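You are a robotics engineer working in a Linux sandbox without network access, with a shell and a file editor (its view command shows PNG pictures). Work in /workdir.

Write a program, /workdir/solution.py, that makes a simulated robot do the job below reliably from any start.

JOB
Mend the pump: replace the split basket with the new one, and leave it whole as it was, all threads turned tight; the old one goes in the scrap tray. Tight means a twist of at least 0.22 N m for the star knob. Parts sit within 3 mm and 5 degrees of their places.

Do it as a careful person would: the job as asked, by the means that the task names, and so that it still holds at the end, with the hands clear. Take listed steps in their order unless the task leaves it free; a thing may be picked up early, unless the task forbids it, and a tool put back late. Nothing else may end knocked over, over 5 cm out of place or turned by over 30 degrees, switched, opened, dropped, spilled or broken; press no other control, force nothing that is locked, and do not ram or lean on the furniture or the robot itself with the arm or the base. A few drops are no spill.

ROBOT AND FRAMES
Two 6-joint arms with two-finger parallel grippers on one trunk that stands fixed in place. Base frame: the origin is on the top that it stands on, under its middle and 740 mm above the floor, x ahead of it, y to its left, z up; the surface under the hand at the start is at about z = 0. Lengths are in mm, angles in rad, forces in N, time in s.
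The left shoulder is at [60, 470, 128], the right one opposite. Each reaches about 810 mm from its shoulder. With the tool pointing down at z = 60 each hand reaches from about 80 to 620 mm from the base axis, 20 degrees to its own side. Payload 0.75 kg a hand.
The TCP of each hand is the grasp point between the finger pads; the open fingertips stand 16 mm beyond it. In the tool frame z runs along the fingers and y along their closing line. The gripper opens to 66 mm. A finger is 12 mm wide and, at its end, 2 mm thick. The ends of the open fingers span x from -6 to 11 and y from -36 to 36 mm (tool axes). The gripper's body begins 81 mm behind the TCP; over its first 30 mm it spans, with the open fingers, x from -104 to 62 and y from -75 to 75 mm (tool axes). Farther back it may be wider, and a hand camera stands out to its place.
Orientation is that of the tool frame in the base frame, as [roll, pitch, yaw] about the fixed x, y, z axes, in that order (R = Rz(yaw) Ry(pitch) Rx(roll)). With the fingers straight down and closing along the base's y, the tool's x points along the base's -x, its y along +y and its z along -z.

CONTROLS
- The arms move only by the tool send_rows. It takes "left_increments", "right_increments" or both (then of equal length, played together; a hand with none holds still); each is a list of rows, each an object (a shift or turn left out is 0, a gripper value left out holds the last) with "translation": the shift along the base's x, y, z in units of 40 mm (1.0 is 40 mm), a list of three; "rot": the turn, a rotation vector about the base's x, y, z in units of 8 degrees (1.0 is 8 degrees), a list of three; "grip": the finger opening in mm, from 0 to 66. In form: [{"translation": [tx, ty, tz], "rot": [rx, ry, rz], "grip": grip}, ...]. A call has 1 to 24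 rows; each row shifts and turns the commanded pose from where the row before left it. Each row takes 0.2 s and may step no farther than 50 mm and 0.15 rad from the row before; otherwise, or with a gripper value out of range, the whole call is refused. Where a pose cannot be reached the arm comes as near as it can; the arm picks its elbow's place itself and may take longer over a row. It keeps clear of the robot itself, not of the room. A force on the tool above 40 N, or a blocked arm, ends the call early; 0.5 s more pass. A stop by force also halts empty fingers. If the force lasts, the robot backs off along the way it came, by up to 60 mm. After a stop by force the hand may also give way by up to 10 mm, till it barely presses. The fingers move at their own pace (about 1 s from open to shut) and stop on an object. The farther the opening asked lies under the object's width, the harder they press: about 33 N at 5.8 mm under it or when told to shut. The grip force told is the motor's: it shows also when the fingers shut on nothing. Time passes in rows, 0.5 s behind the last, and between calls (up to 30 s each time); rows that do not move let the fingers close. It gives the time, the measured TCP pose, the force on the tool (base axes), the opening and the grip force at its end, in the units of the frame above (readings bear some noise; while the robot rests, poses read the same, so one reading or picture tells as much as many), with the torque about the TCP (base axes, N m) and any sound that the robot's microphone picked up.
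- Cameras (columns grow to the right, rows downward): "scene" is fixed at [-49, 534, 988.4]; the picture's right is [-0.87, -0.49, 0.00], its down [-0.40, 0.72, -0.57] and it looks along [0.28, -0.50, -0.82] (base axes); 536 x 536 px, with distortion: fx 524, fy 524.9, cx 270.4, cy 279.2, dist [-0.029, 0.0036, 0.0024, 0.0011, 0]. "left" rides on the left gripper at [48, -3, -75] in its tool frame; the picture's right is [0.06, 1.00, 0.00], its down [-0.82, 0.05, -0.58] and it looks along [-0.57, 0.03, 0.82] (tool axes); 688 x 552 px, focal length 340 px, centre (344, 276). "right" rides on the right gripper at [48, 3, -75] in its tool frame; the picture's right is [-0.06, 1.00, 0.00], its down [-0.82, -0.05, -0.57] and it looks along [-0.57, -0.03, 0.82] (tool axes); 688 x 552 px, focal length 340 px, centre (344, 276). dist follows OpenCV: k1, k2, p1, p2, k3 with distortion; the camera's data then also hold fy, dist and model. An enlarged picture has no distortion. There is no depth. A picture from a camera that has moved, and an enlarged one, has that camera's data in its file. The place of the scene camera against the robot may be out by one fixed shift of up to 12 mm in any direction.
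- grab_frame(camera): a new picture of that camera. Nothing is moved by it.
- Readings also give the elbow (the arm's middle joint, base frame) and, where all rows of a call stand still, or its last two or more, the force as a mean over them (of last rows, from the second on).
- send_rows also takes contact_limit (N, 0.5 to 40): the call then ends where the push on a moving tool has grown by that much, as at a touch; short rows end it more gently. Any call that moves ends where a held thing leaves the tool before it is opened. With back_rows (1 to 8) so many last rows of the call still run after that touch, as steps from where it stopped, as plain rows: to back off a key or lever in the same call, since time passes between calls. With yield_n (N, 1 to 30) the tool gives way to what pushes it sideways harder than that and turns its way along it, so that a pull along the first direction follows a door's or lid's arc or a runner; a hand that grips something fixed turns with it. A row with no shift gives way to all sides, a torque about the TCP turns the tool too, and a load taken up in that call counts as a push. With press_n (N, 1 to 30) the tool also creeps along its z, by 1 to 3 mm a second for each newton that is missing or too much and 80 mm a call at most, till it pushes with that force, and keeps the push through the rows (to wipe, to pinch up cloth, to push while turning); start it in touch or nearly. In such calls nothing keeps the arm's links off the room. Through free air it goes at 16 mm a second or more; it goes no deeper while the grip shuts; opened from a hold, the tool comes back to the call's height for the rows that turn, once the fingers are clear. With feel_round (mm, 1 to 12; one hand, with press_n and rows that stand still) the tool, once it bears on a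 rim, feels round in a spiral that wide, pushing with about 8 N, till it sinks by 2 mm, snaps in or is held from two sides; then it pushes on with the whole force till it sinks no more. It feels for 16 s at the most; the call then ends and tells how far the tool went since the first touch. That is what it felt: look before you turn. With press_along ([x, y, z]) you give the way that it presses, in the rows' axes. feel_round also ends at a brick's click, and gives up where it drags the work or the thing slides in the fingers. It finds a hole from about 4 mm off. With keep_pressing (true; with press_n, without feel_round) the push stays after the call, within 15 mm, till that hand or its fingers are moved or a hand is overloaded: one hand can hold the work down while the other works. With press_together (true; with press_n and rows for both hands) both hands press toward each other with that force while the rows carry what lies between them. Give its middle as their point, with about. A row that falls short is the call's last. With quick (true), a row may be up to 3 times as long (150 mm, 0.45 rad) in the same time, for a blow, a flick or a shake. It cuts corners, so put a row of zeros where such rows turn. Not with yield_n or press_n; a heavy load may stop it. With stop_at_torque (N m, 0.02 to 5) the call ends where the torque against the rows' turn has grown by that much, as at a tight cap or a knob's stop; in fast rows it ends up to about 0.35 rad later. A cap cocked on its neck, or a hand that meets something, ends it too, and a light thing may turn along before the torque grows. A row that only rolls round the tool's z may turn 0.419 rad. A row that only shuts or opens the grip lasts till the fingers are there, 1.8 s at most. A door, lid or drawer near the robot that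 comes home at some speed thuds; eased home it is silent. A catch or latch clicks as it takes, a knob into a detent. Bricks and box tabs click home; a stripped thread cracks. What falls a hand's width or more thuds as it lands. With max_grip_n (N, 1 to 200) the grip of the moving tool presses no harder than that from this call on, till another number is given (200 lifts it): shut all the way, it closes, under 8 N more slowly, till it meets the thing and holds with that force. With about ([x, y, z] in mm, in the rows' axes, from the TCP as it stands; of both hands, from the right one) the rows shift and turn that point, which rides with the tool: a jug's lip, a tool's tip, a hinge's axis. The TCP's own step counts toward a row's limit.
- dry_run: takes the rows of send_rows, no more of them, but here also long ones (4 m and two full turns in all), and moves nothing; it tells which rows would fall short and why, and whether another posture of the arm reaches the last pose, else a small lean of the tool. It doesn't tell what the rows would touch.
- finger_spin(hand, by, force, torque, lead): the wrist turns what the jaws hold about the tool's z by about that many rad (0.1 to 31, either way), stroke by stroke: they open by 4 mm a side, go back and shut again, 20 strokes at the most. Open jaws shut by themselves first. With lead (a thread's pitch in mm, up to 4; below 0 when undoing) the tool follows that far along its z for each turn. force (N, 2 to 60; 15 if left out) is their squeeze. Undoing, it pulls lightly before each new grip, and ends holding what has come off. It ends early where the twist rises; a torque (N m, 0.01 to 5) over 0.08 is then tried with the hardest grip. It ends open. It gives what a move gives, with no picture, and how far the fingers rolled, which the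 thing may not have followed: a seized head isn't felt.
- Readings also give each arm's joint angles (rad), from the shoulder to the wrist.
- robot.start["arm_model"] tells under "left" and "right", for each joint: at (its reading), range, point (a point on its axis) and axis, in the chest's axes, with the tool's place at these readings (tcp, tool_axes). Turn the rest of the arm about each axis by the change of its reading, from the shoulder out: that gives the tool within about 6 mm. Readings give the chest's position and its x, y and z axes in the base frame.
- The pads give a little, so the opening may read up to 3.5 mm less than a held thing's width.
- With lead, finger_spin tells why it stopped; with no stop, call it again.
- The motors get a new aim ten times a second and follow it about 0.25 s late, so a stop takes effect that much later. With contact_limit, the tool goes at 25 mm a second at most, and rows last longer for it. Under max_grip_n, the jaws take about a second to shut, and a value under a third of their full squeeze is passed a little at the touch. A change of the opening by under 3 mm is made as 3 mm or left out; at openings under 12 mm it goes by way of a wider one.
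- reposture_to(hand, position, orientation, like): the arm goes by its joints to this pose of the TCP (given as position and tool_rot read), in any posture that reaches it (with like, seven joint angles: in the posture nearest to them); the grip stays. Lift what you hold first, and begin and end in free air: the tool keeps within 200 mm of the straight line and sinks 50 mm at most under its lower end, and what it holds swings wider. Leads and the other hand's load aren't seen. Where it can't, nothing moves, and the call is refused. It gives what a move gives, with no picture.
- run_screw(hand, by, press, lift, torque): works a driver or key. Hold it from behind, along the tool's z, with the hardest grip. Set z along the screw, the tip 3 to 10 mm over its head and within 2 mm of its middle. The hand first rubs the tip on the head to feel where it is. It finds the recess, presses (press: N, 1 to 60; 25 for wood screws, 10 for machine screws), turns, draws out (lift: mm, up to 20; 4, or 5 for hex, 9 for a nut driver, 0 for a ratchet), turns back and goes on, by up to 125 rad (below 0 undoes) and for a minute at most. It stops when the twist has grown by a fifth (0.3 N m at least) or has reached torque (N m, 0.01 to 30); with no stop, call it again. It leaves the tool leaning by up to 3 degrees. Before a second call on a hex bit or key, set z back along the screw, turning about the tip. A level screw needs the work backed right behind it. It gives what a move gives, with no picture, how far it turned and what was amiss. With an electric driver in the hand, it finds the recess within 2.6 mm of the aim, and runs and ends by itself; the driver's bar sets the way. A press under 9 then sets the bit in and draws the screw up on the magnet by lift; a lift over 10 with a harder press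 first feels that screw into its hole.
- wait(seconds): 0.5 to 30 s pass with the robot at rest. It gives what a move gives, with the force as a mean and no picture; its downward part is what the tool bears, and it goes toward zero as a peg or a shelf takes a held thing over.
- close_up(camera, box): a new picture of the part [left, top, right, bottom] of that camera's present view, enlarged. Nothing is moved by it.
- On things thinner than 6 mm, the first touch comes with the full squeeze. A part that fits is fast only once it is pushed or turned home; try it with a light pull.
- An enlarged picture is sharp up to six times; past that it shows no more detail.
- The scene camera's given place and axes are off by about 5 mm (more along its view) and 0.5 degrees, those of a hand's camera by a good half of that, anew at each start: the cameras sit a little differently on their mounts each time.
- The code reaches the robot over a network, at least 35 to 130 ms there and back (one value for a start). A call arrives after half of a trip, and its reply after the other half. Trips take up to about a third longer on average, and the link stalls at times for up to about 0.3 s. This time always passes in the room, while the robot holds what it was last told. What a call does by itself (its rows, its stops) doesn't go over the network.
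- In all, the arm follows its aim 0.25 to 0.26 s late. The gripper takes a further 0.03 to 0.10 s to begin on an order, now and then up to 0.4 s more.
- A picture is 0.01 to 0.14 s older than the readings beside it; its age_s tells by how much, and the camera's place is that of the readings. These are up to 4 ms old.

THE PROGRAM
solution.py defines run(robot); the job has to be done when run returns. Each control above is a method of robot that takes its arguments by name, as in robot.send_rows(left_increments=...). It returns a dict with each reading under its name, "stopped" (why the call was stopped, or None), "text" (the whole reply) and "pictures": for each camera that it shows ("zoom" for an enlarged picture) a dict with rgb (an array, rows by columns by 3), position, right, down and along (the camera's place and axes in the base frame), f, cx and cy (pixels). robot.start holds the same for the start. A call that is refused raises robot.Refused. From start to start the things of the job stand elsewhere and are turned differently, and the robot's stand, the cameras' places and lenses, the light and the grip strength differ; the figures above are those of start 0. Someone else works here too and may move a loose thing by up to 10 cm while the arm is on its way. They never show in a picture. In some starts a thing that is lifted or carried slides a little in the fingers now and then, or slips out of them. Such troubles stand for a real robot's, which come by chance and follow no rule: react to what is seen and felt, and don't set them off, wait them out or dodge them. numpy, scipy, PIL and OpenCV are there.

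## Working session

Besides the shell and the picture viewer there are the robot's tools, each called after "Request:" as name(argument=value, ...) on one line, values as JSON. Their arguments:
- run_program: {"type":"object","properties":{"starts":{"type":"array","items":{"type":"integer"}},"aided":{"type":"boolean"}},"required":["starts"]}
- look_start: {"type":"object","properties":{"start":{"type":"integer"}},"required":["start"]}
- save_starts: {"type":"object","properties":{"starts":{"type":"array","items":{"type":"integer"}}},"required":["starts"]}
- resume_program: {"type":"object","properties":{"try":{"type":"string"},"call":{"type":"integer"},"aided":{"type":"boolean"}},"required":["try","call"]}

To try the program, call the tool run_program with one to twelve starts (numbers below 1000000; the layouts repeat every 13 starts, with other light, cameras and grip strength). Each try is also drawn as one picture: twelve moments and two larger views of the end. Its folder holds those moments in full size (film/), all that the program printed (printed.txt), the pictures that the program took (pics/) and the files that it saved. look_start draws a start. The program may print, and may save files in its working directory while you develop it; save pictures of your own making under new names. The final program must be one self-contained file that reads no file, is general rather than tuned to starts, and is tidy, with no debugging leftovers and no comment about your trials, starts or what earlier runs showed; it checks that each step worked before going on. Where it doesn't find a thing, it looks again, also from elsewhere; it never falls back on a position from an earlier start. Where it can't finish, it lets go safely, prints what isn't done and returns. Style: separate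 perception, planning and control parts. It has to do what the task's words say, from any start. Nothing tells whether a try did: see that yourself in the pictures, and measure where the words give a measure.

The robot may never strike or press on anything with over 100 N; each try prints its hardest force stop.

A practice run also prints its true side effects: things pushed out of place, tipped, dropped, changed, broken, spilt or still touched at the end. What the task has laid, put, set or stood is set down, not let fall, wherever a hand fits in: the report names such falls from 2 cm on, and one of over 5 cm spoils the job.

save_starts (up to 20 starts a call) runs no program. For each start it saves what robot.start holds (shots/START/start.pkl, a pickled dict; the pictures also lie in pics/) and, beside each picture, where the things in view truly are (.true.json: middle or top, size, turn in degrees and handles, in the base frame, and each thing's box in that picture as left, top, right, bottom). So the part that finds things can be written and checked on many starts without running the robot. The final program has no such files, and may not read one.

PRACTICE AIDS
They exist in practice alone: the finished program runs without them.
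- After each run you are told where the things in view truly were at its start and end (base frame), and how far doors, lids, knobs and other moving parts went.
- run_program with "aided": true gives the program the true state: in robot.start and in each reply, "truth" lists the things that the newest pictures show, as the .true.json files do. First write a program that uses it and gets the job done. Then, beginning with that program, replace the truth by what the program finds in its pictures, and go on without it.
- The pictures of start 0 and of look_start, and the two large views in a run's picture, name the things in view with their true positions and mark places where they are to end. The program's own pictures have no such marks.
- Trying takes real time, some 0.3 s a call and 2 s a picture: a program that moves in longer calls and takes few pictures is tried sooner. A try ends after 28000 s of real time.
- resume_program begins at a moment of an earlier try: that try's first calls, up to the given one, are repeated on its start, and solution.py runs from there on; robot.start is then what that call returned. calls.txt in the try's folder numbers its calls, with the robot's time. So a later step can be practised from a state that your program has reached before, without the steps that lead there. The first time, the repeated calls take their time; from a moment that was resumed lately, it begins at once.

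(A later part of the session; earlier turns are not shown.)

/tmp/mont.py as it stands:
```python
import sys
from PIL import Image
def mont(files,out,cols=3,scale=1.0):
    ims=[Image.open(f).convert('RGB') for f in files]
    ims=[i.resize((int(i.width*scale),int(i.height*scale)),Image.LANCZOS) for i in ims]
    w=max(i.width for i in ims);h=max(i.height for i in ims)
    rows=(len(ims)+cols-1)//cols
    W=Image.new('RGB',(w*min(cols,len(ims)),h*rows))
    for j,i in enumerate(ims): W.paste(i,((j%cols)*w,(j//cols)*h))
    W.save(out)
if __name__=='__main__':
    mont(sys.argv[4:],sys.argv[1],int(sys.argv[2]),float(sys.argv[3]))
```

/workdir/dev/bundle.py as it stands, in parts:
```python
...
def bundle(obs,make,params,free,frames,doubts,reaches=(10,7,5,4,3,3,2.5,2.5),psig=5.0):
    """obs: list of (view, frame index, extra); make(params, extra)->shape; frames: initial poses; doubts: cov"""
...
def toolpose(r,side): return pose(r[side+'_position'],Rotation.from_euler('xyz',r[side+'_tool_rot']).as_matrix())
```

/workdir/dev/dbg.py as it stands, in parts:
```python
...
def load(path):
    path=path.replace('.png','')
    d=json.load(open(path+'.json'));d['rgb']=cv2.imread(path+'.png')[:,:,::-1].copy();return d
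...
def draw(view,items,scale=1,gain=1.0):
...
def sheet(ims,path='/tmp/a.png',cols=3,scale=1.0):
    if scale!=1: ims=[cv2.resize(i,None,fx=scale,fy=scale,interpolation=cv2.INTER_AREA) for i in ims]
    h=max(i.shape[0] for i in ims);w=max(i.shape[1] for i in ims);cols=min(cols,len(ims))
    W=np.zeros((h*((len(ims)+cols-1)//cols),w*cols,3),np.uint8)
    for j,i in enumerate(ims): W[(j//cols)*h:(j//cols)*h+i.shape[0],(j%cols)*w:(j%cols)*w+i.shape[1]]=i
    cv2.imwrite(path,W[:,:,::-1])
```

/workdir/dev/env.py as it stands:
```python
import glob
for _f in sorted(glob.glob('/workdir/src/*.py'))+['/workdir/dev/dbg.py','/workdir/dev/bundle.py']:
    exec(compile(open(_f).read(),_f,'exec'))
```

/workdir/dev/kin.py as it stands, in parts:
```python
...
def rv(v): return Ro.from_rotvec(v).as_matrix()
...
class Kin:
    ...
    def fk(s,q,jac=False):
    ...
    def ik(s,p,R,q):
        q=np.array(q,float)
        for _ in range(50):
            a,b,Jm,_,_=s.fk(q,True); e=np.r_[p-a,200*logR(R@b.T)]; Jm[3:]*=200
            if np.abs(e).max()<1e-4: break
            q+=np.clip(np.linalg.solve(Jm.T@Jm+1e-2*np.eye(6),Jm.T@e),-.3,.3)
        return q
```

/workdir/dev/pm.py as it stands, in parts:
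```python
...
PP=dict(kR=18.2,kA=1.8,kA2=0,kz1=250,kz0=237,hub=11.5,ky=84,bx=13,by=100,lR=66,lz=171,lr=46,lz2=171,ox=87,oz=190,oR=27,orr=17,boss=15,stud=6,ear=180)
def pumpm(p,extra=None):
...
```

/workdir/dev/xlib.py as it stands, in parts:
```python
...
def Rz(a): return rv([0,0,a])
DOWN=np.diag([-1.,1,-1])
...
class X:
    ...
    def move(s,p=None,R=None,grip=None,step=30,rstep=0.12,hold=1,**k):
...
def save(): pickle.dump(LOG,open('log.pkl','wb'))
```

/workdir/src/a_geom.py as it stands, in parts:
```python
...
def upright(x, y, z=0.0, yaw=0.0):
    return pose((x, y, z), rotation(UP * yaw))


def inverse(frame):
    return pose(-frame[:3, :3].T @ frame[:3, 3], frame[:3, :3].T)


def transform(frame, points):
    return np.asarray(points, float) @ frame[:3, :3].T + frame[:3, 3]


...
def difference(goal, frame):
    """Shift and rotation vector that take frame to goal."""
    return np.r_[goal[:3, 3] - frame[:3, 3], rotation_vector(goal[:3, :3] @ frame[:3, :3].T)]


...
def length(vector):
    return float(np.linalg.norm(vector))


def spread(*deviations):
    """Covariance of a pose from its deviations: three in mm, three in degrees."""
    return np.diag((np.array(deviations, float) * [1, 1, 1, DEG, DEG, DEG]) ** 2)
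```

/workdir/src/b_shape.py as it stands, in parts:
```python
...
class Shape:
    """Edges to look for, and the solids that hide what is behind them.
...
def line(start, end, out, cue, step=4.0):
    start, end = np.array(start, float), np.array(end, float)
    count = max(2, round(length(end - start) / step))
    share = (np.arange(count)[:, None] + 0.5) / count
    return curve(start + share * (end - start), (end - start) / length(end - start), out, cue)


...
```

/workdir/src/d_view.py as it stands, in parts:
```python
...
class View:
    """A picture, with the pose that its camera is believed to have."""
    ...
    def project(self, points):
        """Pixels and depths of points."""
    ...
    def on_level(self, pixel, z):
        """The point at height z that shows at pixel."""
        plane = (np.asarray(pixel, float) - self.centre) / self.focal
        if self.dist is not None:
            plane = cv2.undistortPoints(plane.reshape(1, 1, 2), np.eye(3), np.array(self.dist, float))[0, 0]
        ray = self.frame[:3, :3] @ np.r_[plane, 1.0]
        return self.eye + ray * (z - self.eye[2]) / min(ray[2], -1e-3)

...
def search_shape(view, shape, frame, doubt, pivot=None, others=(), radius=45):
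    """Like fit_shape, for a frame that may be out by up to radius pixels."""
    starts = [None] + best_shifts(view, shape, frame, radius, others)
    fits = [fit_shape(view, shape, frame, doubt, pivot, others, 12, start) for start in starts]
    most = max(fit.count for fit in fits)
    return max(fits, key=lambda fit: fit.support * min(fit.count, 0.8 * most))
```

View /tmp/a.png

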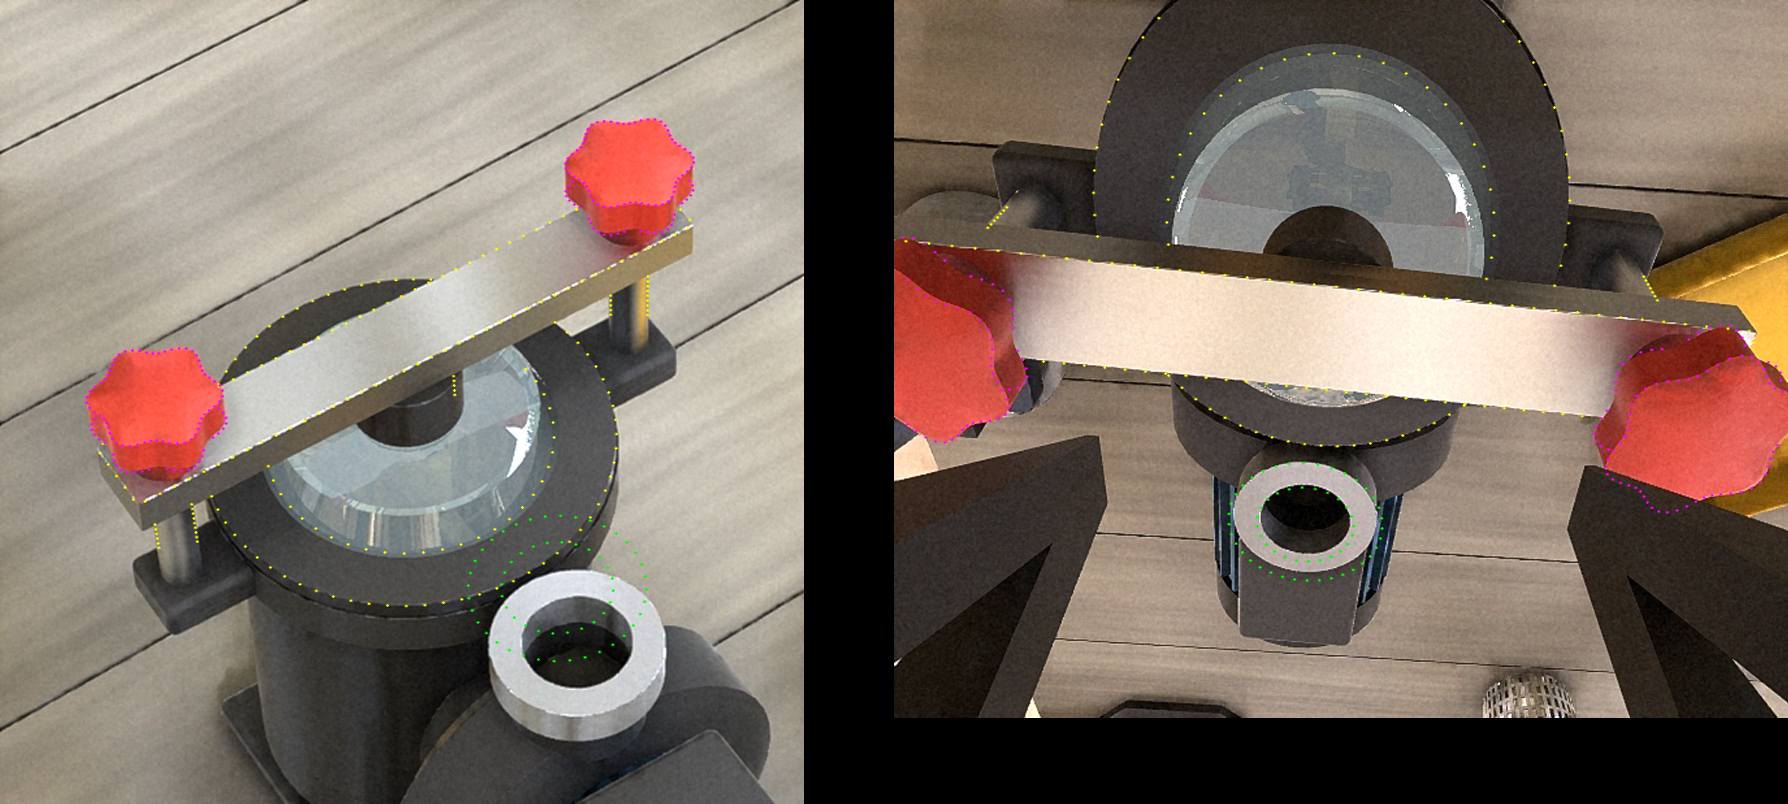

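```bash
cd /workdir && cat > src/e_hand.py <<'E'

def finger_shape(opening):
    """The outline of the two fingers as the hand camera sees it, in the tool frame."""
    shape = Shape()
    for s in (-1, 1):
        near, far, root, back, heel = finger_corners(opening, s)[:5]
        shape += line(near, far, (0, -s, 0), DARK, 1.0) + line(far, root, (0, -s, 0), DARK, 2.0)
        shape += line(back, heel, (1, 0, 1), DARK, 1.5)
    return shape


def finger_corners(opening, side):
    corners = np.array([[8.05, 0.05, 16.1], [-1.4, -0.15, 15.5], [-19.7, 5.0, -35.0],
                        [8.05, 2.05, 16.1], [15.6, 17.0, -20.0], [20.5, 26.7, -43.3],
                        [-29.0, 7.5, -60.0], [19.5, 12.0, -32.0], [19.5, 70.0, -32.0], [-29.0, 70.0, -60.0]])
    return (corners + (0, opening / 2, 0)) * (1, side, 1)


def mask_fingers(view, tool, opening):
    """Block the parts of a hand camera's view that its own fingers cover."""
    for side in (-1, 1):
        pixels = view.project(transform(tool, finger_corners(opening, side)))[0]
        for corners in ([3, 0, 1, 6, 9, 5], [7, 8, 9, 6]):
            cv2.fillPoly(view.blocked, [np.round(pixels[corners]).astype(np.int32)], 1)
    view.blocked = cv2.dilate(view.blocked, np.ones((9, 9), np.uint8))

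E
cat >> dev/bundle.py <<'E'
def runviews(run,side):
    """(name, picture, reply) for the hand pictures of an exploration run"""
    L=pickle.load(open(f'{run}/log.pkl','rb'));out=[]
    files=sorted(glob.glob(f'{run}/pics/*.json'))[3:];last=None
    for n,k,r,cp,cR in L:
        if side+'_position' in r:last=r
        if n in('grab_frame','close_up'):
            f=files.pop(0)[:-5]
            out.append((f,load(f),last,k['camera']))
    return out
def mount(pic,r,side):
    T=toolpose(r,side);v=View(pic)
    f=search_shape(v,finger_shape(r[side+'_gripper_width']),T,spread(2.5,2.5,2.5,.3,.3,.3),radius=24)
    return inverse(f.frame)@v.frame,f.support
E
cat > /tmp/t.py <<'E'
exec(open('/workdir/dev/env.py').read());exec(open('dev/pm.py').read())
F=upright(182.6,99.7,0,-92.3*DEG)
A=[];b=[]
for f,px in(('runs/002_start1/pics/003_zoom',(577/1.5,640/1.5)),('runs/005_start1/pics/006_zoom',(411/1.3,517/1.3))):
    v=View(load(f))
    r=search_shape(v,pumpm(PP),F,spread(8,8,8,*([.5]*3 if '002' in f else[3]*3)),pivot=np.array([183,100,220.]),radius=90)
    e=transform(inverse(r.frame),v.eye);d=transform(inverse(r.frame),v.on_level(px,190))-e;d/=length(d)
    Q=np.eye(3)-np.outer(d,d);A.append(Q);b.append(Q@e)
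o=np.linalg.solve(sum(A),sum(b));print(o);PP.update(ox=o[0],oz=o[2],oR=26,orr=16,lr=48,boss=17)
vs=runviews('runs/005_start1','left');Mt,s=mount(vs[-6][1],vs[-6][2],'left');print(Mt,s)
vs=vs[:-7]+runviews('runs/004_start1','left')
obs=[];frames=[];doubts=[];meta=[]
for f,pic,r,cam in vs:
    T=toolpose(r,'left');v=View(pic,T@Mt);mask_fingers(v,T,r['left_gripper_width'])
    if 'zoom' not in f:
        ft=search_shape(v,pumpm(PP),F,spread(8,8,8,3,3,3),pivot=T[:3,3],radius=60)
        print(f[5:],ft.support,ft.count)
        if ft.support<.4:continue
        frames.append(ft.frame);doubts.append(spread(8,8,8,3,3,3));meta.append((T,r))
    elif ft.support<.4:continue
    obs.append((v,len(frames)-1,None))
for f in('003','001'):
    v=View(load(f'runs/002_start1/pics/{f}_zoom'))
    if f=='003':frames.append(search_shape(v,pumpm(PP),F,spread(8,8,8,.5,.5,.5),pivot=np.array([183,100,220.]),radius=90).frame);doubts.append(spread(8,8,8,.5,.5,.5))
    obs.append((v,len(frames)-1,None))
P,frames,ch,st=bundle(obs,pumpm,PP,[k for k in PP if k not in('by','ear')],frames,doubts)
print(np.array(st).T)
for (T,r),fr in zip(meta,frames):
    Tt=F@inverse(fr)@T;d=difference(Tt,T);print(T[:3,3],'true-read',d[:3],np.degrees(d[3:]),'tool',T[:3,:3].T@d[:3],T[:3,:3].T@np.degrees(d[3:]),r['left_joint angles'])
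sheet([draw(o[0],[(pumpm(P),frames[o[1]])],1,1.5) for o in obs[0:12:2]],scale=.8)
E
python3 /tmp/t.py
```

```text
[ 97.2    0.1  173.55]
[[  0.06  -0.82  -0.58  49.32]
 [  1.     0.05   0.03  -4.55]
 [  0.    -0.58   0.82 -79.06]
 [  0.     0.     0.     1.  ]] 0.9523809523809523
005_start1/pics/002_left 0.868421052631579 304
005_start1/pics/005_left 0.6854838709677419 372
005_start1/pics/008_left 0.8271028037383178 214
005_start1/pics/012_left 0.8676470588235294 136
005_start1/pics/015_left 0.7983870967741935 248
005_start1/pics/019_left 0.7665198237885462 227
005_start1/pics/021_left 0.7885304659498208 279
005_start1/pics/026_left 0.7383177570093458 214
004_start1/pics/006_left 0.7603833865814696 313
004_start1/pics/037_left 0.7877094972067039 358
004_start1/pics/039_left 0.7774086378737541 301
004_start1/pics/042_left 0.7806451612903226 310
004_start1/pics/044_left 0.7443181818181818 352
004_start1/pics/047_left 0.875 264
kR=18.43(0.02) kA=1.52(0.02) kA2=0.00(0.01) kz1=249.93(0.05) kz0=238.12(0.05) hub=10.71(0.06) ky=83.97(0.07) bx=12.96(0.02) lR=65.91(0.06) lz=171.34(0.07) lr=47.88(0.05) lz2=171.49(0.08) ox=97.88(0.10) oz=174.39(0.09) oR=27.02(0.04) orr=16.72(0.04) boss=17.63(0.05) stud=6.54(0.03)
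[[307.   376.   333.   213.   103.   139.   106.   251.   165.   232.   266.   243.   267.   212.   299.   362.   306.   313.   355.   269.   435.   435.  ]
 [  0.87   0.81   0.81   0.9    0.85   0.91   0.85   0.85   0.81   0.81   0.88   0.86   0.89   0.79   0.89   0.84   0.87   0.82   0.87   0.9    0.84   0.8 ]]
[189.  151.7 372.8] true-read [ 4.51  5.39 -0.46] [ 1.8   0.1  -0.15] tool [5.36 4.56 0.37] [0.09 1.8  0.11] [1.176, 0.087, 0.0, 0.956, 0.019, 2.105, -0.379]
[183.8 116.2 323.9] true-read [ 4.72  5.5  -1.34] [ 1.8  -0.13 -0.41] tool [ 5.65  4.74 -0.11] [-0.03  1.81  0.39] [1.175, -0.045, 0.0, 1.319, 0.113, 1.656, -0.375]
[227.4 101.9 321.4] true-read [4.39 5.5  0.19] [ 1.84  0.19 -0.21] tool [-4.34  5.54 -0.17] [-1.84  0.21  0.22] [1.147, 0.229, 0.0, 0.949, -0.005, 1.958, 1.136]
[262.2  98.5 290. ] true-read [4.2  5.23 0.01] [ 1.95  0.25 -0.17] tool [-4.19  5.24 -0.  ] [-1.95  0.26  0.18] [1.075, 0.257, 0.0, 1.019, -0.005, 1.854, 1.072]
[268.  122.1 290.4] true-read [ 3.96  5.42 -0.29] [ 1.79  0.51 -0.39] tool [5.4  3.98 0.28] [0.5  1.8  0.34] [1.025, 0.222, 0.0, 1.072, 0.017, 1.885, -0.541]
[266.9 198.2 294.1] true-read [ 3.67  4.65 -0.85] [ 1.71  0.79 -0.49] tool [4.64 3.7  0.8 ] [0.78 1.73 0.44] [0.909, -0.012, 0.0, 1.365, 0.017, 1.826, -0.656]
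[298.6 204.1 206.1] true-read [-0.59  2.19 -1.49] [ 0.94  0.79 -1.54] tool [ 2.27 -1.46  0.24] [1.8  0.52 0.62] [0.513, -0.068, 0.0, 1.847, 0.625, 1.372, -1.632]
[298.  222.4 302.3] true-read [ 2.72  3.99 -1.44] [ 1.62  0.9  -0.43] tool [4.01 2.74 1.35] [0.91 1.62 0.39] [0.792, -0.016, 0.0, 1.342, 0.023, 1.829, -0.777]
[181.8 102.5 360.6] true-read [4.92 5.52 0.4 ] [ 1.84 -0.03 -0.16] tool [-4.91  5.53 -0.35] [-1.84 -0.03  0.17] [1.251, 0.251, 0.0, 0.771, -0.003, 2.124, 1.248]
[201.1 106.1 320.3] true-read [5.21 5.76 0.04] [ 1.82  0.18 -0.24] tool [ 7.4  -2.37  0.05] [1.67 0.77 0.2 ] [1.196, 0.211, 0.0, 0.981, 0.01, 1.997, -1.417]
[185.  118.2 321.4] true-read [4.76 5.61 0.18] [ 1.82 -0.01 -0.16] tool [ 5.63  4.74 -0.13] [-0.01  1.83  0.11] [1.222, 0.134, 0.0, 1.086, 0.014, 1.96, -0.347]
[165.8 109.8 322.9] true-read [5.34 5.7  0.14] [ 1.87 -0.2  -0.18] tool [-1.72  7.62 -0.07] [-1.72  0.77  0.16] [1.285, 0.133, 0.0, 1.079, 0.002, 1.953, 0.756]
[162.7 102.6 331.1] true-read [ 5.72  5.43 -0.  ] [ 1.86 -0.02 -0.19] tool [-5.73  5.42  0.04] [-1.86 -0.03  0.21] [1.3, 0.152, 0.0, 1.025, -0.005, 1.963, 1.3]
[172.3  86.1 330.8] true-read [5.21 5.74 0.28] [ 1.8  -0.15 -0.18] tool [-7.6  -1.58 -0.15] [-0.78 -1.62  0.2 ] [1.293, 0.239, 0.0, 0.902, -0.016, 2.009, 2.327]
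```

View /tmp/a.png

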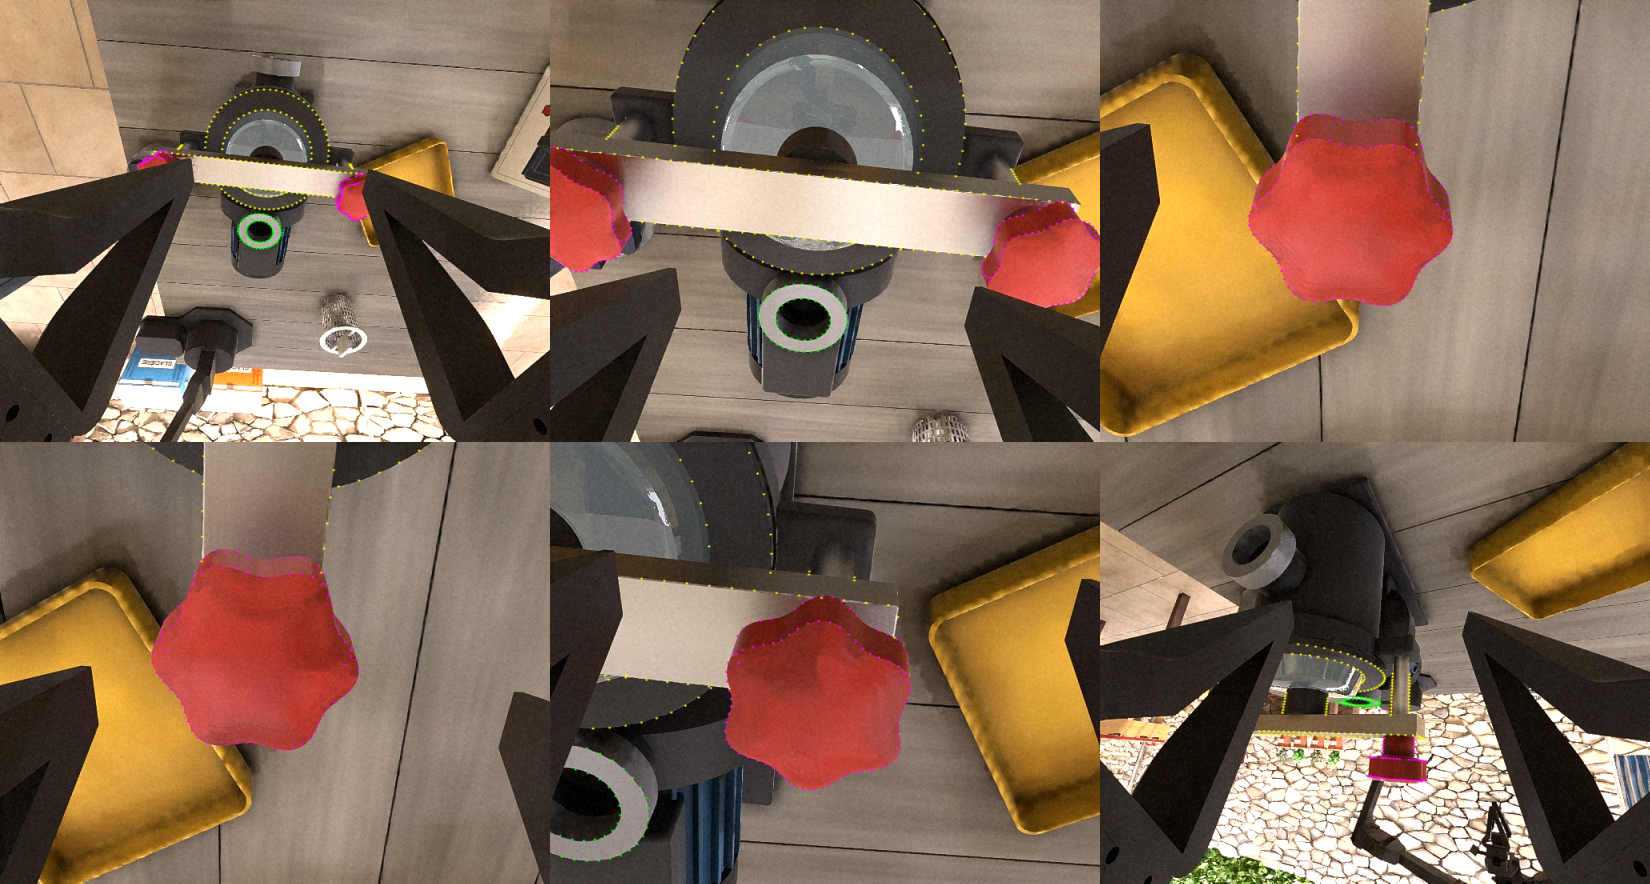

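```bash
cd /workdir
cat > dev/e3.py <<'E'
def run(robot):
    a=X(robot,'left');K=Kin(robot.start,'left')
    def q(): return np.array(a.last['left_joint angles'])[J]
    def go(qa,hold=1,**k):
        p,R=K.fk(qa);a.move(p,R,hold=hold,**k);print(np.round((q()-qa)*1000),a.last['t'],a.last['stopped'])
    for p,tilt in(([300,100,330],20),([330,330,120],0)):
        d=np.array(p[:2])-[60,470];R=Rz(math.atan2(d[1],d[0]))@rv([0,-np.radians(tilt),0])@DOWN
        qa=K.ik(np.array(p,float),R,q());print('posture',qa);go(qa)
        for sg,n in((1,8),(-1,10),(1,6)):
            print('dir',sg)
            for i in range(n):
                qa=qa+sg*np.array([.008,-.012,.012,.008,.008,.008]);go(qa)
        print('hold');go(qa,hold=10)
        print('big')
        for sg in(-1,1,1,-1):
            qa=qa+sg*np.array([.08,-.08,.08,.08,.08,.08]);go(qa,hold=0)
    save()
E
cat dev/xlib.py dev/kin.py dev/e3.py > solution.py
```

```text
(no output)
```

Request:
run_program(starts=[1,14])

```text
start 1: the program ran to its end; ended at 72 s after 60 calls; force stops 0; side effects: none; picture: runs/006_start1/film.png
truly, at the start (base frame, mm): pool pump middle [179.0, 27.0, 117.0], turned -92.0 degrees; new basket middle [367.0, -331.0, 64.0], turned -114.0 degrees; strainer lid middle [183.0, 100.0, 184.0], turned -92.0 degrees; clamp bar middle [183.0, 100.0, 216.0], turned -2.0 degrees; star knob middle [99.0, 103.0, 237.0], turned -92.0 degrees; star knob middle [266.0, 96.0, 237.0], turned -92.0 degrees; split basket middle [183.0, 100.0, 117.0], turned -92.0 degrees; scrap tray top [420.0, -12.0, 4.0], turned 120.0 degrees
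truly, at the end (base frame, mm): pool pump middle [179.0, 27.0, 117.0], turned -92.0 degrees; new basket middle [367.0, -331.0, 64.0], turned -114.0 degrees; strainer lid middle [183.0, 100.0, 184.0], turned -92.0 degrees; clamp bar middle [183.0, 100.0, 216.0], turned -2.0 degrees; star knob middle [99.0, 103.0, 237.0], turned -92.0 degrees; star knob middle [266.0, 96.0, 237.0], turned -92.0 degrees; split basket middle [183.0, 100.0, 117.0], turned -92.0 degrees; scrap tray top [420.0, -12.0, 4.0], turned 120.0 degrees; leaflet middle [665.0, 242.0, 133.0], turned -90.0 degrees; scrap tray middle [420.0, -12.0, 18.0], turned 120.0 degrees
r 1
[-5.  2. -1.  8.  1. -2.] 3.7 None
[-7. 14.  8. 14. -7. -8.] 4.7 None
[-8. 24.  3. 11. -1. -6.] 5.8 None
[-6. 19. 10. 13. -4. -5.] 6.8 None
[-2. 20.  9.  5. -6. -1.] 7.9 None
[ -5.  18.  10.  10. -11.  -0.] 8.9 None
[ -0.  16.  12.   7. -10.  -1.] 10.0 None
[ -1.  14.  16.   9. -11.   2.] 11.1 None
dir -1
[-2.  1. 21. 14. -3.  1.] 12.1 None
[ -6. -10.  16.  20.   5.  -5.] 13.2 None
[ -2. -13.  19.  16.  -1.  -1.] 14.2 None
[ -4. -11.  17.  20.   3.  -5.] 15.2 None
[-3. -7. 15. 14.  4.  1.] 16.3 None
[-6. -7. 10. 19. 11. -3.] 17.4 None
[ -6. -15.  22.  22.  -2.  -7.] 18.5 None
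[ -7. -13.  23.  21.  -3.  -4.] 19.5 None
[ -8. -12.  19.  24.   3.  -7.] 20.6 None
[ -3. -18.  26.  16.   1.  -6.] 21.6 None
dir 1
[-6. -6. 14. 10. -7. -8.] 22.7 None
[-9.  7.  7. 10. -8. -8.] 23.8 None
[-10.  18.   8.  15.  -8.  -7.] 24.8 None
[ -9.  24.   1.  12.  -3. -12.] 25.9 None
[-5. 28. -2.  7. -1. -6.] 26.9 None
[-11.  26.   1.  13.   0.  -8.] 28.0 None
hold
[-11.  24.   1.  13.   0.  -7.] 30.8 None
big
[ -5. -16.  36.  17.  -9.  -2.] 32.1 None
[ -9.  29.  -6.   6.  -2. -12.] 33.3 None
[-7. 26. -2.  7. -7. -5.] 34.6 None
[ -2. -21.  26.  19.   5.  -3.] 35.8 None
posture [ 0.48 -0.11  2.07 -0.    1.19 -0.  ]
[-16. -12.   1.  12.   1. -21.] 38.9 None
dir 1
[-21.   0.   5.  11.  -7. -29.] 39.9 None
[-19.  10.   7.  12.  -8. -23.] 41.0 None
[-20.  10.   5.  13.  -4. -24.] 42.1 None
[-15.   6.   6.   5.  -2. -23.] 43.1 None
[-15.   4.   6.   5.  -4. -17.] 44.2 None
[-19.   4.   8.  13.  -2. -25.] 45.2 None
[-15.   2.  10.   5.  -3. -18.] 46.3 None
[-16.   4.   6.   6.  -4. -20.] 47.4 None
dir -1
[ -8.  -8.  18.  10.   4. -12.] 48.4 None
[ -9. -20.  23.  15.   2. -11.] 49.5 None
[-11. -25.  27.  19.   3. -12.] 50.5 None
[-10. -22.  21.  13.   4. -11.] 51.6 None
[ -9. -20.  19.  14.   8.  -8.] 52.7 None
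[-10. -27.  26.  15.   6. -16.] 53.7 None
[-11. -19.  19.  16.   9. -11.] 54.8 None
[ -8. -24.  24.  12.   4. -12.] 55.9 None
[-12. -21.  17.  17.   9. -13.] 56.9 None
[-11. -19.  13.  19.  15. -19.] 58.0 None
dir 1
[-12.  -7.   3.  11.   7. -18.] 59.0 None
[-15.   4.  -2.  10.   6. -16.] 60.0 None
[-16.   5.   0.  13.   2. -22.] 61.1 None
[-12.   5.   0.  14.   8. -13.] 62.1 None
[-13.   5.   2.   7.   5. -17.] 63.2 None
[-14.   3.   0.   8.   7. -13.] 64.2 None
hold
[-12.   1.   2.   8.   7. -13.] 67.1 None
big
[ -7. -15.  16.  17.   3. -11.] 68.3 None
[-21.  10.  -3.  10.   2. -23.] 69.4 None
[-17.   6.  -5.   5.   2. -14.] 70.4 None
[-12. -25.  21.  13.  12. -11.] 71.5 None

start 14: the program ran to its end; ended at 65 s after 60 calls; force stops 0; side effects: none; picture: runs/006_start14/film.png
truly, at the start (base frame, mm): pool pump middle [179.0, 27.0, 117.0], turned -92.0 degrees; new basket middle [367.0, -331.0, 64.0], turned -114.0 degrees; strainer lid middle [183.0, 100.0, 184.0], turned -92.0 degrees; clamp bar middle [183.0, 100.0, 216.0], turned -2.0 degrees; star knob middle [99.0, 103.0, 237.0], turned -92.0 degrees; star knob middle [266.0, 96.0, 237.0], turned -92.0 degrees; split basket middle [183.0, 100.0, 117.0], turned -92.0 degrees; scrap tray top [420.0, -12.0, 4.0], turned 120.0 degrees; scrap tray middle [420.0, -12.0, 18.0], turned 120.0 degrees
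truly, at the end (base frame, mm): pool pump middle [179.0, 27.0, 117.0], turned -92.0 degrees; new basket middle [367.0, -331.0, 64.0], turned -114.0 degrees; strainer lid middle [183.0, 100.0, 184.0], turned -92.0 degrees; clamp bar middle [183.0, 100.0, 216.0], turned -2.0 degrees; star knob middle [99.0, 103.0, 237.0], turned -92.0 degrees; star knob middle [266.0, 96.0, 237.0], turned -92.0 degrees; split basket middle [183.0, 100.0, 117.0], turned -92.0 degrees; scrap tray top [420.0, -12.0, 4.0], turned 120.0 degrees; leaflet middle [665.0, 242.0, 133.0], turned -90.0 degrees; scrap tray middle [420.0, -12.0, 18.0], turned 120.0 degrees
ir 1
[ -8.  23.  -3.  13.   3. -10.] 3.5 None
[-7. 21. -1. 12.  4. -8.] 4.5 None
[-7. 21. -1. 11.  3. -6.] 5.4 None
[-8. 21. -2. 12.  2. -5.] 6.3 None
[ -7.  19.   1.   9.  -1. -11.] 7.4 None
[-6. 18.  1. 10. -0. -5.] 8.3 None
[-13.  20.  -4.  16.   2. -11.] 9.3 None
[-8. 20. -2.  8. -1. -5.] 10.2 None
dir -1
[-6.  6. 10. 17.  9. -1.] 11.2 None
[-6. -6. 14. 20.  8. -7.] 12.1 None
[ -7. -13.  12.  21.   8.  -6.] 13.1 None
[ -8. -16.  15.  20.   4.  -8.] 14.0 None
[ -7. -14.  11.  20.   5.  -0.] 14.9 None
[ -4. -14.  11.  15.   4.  -3.] 16.0 None
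[-5. -8.  4. 22. 12. -5.] 16.9 None
[ -2. -10.   9.  14.   8.  -4.] 17.9 None
[ -3. -12.  10.  20.  10.  -5.] 18.8 None
[ -3. -10.   7.  21.   8.  -6.] 19.8 None
dir 1
[ -6.   2.  -5.  13.   3. -10.] 20.7 None
[-9. 14. -3. 16.  2. -8.] 21.7 None
[-8. 19.  4. 11. -6. -7.] 22.7 None
[-7. 19.  1. 14. -1. -8.] 23.6 None
[-7. 21.  1.  7. -2. -6.] 24.6 None
[-11.  15.   5.  13.  -3. -14.] 25.5 None
hold
[ -9.  14.   6.  13.  -2. -14.] 28.3 None
big
[ -6. -16.  16.  20.  10.  -7.] 29.4 None
[-11.  19.  -1.  13.   2. -14.] 30.6 None
[-14.  19.  -6.   8.   2.  -8.] 31.7 None
[ -2. -13.  10.  22.  14.  -1.] 32.8 None
posture [ 0.48 -0.11  2.07  0.    1.18 -0.  ]
[-15. -29.   5.  19.  12. -22.] 35.8 None
dir 1
[-23. -17.   3.  15.   3. -30.] 36.7 None
[-25.  -5.   3.  12.   7. -25.] 37.7 None
[-22.  -3.   7.  13.   4. -26.] 38.6 None
[-20.  -4.   6.  10.   3. -29.] 39.6 None
[-21.  -6.   6.   9.   4. -25.] 40.5 None
[-18.  -4.   4.  11.   8. -21.] 41.5 None
[-21.  -1.   3.  10.   5. -25.] 42.4 None
[-17.  -6.   5.   8.   4. -25.] 43.3 None
dir -1
[-12. -18.  18.  14.   9. -18.] 44.3 None
[-15. -27.  15.  17.  15. -21.] 45.2 None
[-17. -28.  16.  19.  16. -22.] 46.2 None
[-14. -31.  20.  15.  10. -21.] 47.1 None
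[-15. -30.  23.  18.   6. -20.] 48.1 None
[-14. -26.  19.  17.  14. -15.] 49.0 None
[-15. -27.  19.  18.  10. -21.] 50.0 None
[-15. -27.  19.  21.  12. -18.] 50.9 None
[-13. -29.  18.  17.   6. -19.] 51.8 None
[-13. -27.  18.  18.  13. -16.] 52.8 None
dir 1
[-16. -15.   6.  11.   5. -21.] 53.7 None
[-21.  -3.   5.  14.   2. -27.] 54.7 None
[-22.   1.   5.  13.   6. -24.] 55.6 None
[-21.  -1.   5.  12.   7. -27.] 56.6 None
[-20.  -2.   4.  13.   9. -21.] 57.5 None
[-18.  -2.   4.  10.  10. -22.] 58.5 None
hold
[-16.  -4.   6.  10.  10. -22.] 61.2 None
big
[ -9. -28.  19.  18.  18. -17.] 62.1 None
[-21.  -2.   6.   8.  -1. -28.] 63.1 None
[-21.  -6.   2.   5.   3. -20.] 64.0 None
[ -9. -37.  25.  17.  12.  -8.] 65.0 None
```

```bash
cd /workdir; ls runs; paste <(cut -c1-48 runs/006_start1/printed.txt) <(cut -c1-48 runs/007_start14/printed.txt) | sed 's/None//g; s/\.//g; s/  */ /g'
```

```text
002_start1
004_start1
005_start1
006_start1
006_start14
posture [ 1 01 114 -0 155 -0 ]	
[ -5 -12 -1 9 6 4] 26 	
dir 1	
[-5 2 -1 8 1 -2] 37 	
[-7 14 8 14 -7 -8] 47 	
[-8 24 3 11 -1 -6] 58 	
[-6 19 10 13 -4 -5] 68 	
[-2 20 9 5 -6 -1] 79 	
[ -5 18 10 10 -11 -0] 89 	
[ -0 16 12 7 -10 -1] 100 	
[ -1 14 16 9 -11 2] 111 	
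dir -1	
[-2 1 21 14 -3 1] 121 	
[ -6 -10 16 20 5 -5] 132 	
[ -2 -13 19 16 -1 -1] 142 	
[ -4 -11 17 20 3 -5] 152 	
[-3 -7 15 14 4 1] 163 	
[-6 -7 10 19 11 -3] 174 	
[ -6 -15 22 22 -2 -7] 185 	
[ -7 -13 23 21 -3 -4] 195 	
[ -8 -12 19 24 3 -7] 206 	
[ -3 -18 26 16 1 -6] 216 	
dir 1	
[-6 -6 14 10 -7 -8] 227 	
[-9 7 7 10 -8 -8] 238 	
[-10 18 8 15 -8 -7] 248 	
[ -9 24 1 12 -3 -12] 259 	
[-5 28 -2 7 -1 -6] 269 	
[-11 26 1 13 0 -8] 280 	
hold	
[-11 24 1 13 0 -7] 308 	
big	
[ -5 -16 36 17 -9 -2] 321 	
[ -9 29 -6 6 -2 -12] 333 	
[-7 26 -2 7 -7 -5] 346 	
[ -2 -21 26 19 5 -3] 358 	
posture [ 048 -011 207 -0 119 -0 ]	
[-16 -12 1 12 1 -21] 389 	
dir 1	
[-21 0 5 11 -7 -29] 399 	
[-19 10 7 12 -8 -23] 410 	
[-20 10 5 13 -4 -24] 421 	
[-15 6 6 5 -2 -23] 431 	
[-15 4 6 5 -4 -17] 442 	
[-19 4 8 13 -2 -25] 452 	
[-15 2 10 5 -3 -18] 463 	
[-16 4 6 6 -4 -20] 474 	
dir -1	
[ -8 -8 18 10 4 -12] 484 	
[ -9 -20 23 15 2 -11] 495 	
[-11 -25 27 19 3 -12] 505 	
[-10 -22 21 13 4 -11] 516 	
[ -9 -20 19 14 8 -8] 527 	
[-10 -27 26 15 6 -16] 537 	
[-11 -19 19 16 9 -11] 548 	
[ -8 -24 24 12 4 -12] 559 	
[-12 -21 17 17 9 -13] 569 	
[-11 -19 13 19 15 -19] 580 	
dir 1	
[-12 -7 3 11 7 -18] 590 	
[-15 4 -2 10 6 -16] 600 	
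[-16 5 0 13 2 -22] 611 	
[-12 5 0 14 8 -13] 621 	
[-13 5 2 7 5 -17] 632 	
[-14 3 0 8 7 -13] 642 	
hold	
[-12 1 2 8 7 -13] 671 	
big	
[ -7 -15 16 17 3 -11] 683 	
[-21 10 -3 10 2 -23] 694 	
[-17 6 -5 5 2 -14] 704 	
[-12 -25 21 13 12 -11] 715 	cut: runs/007_start14/printed.txt: No such file or directory
```

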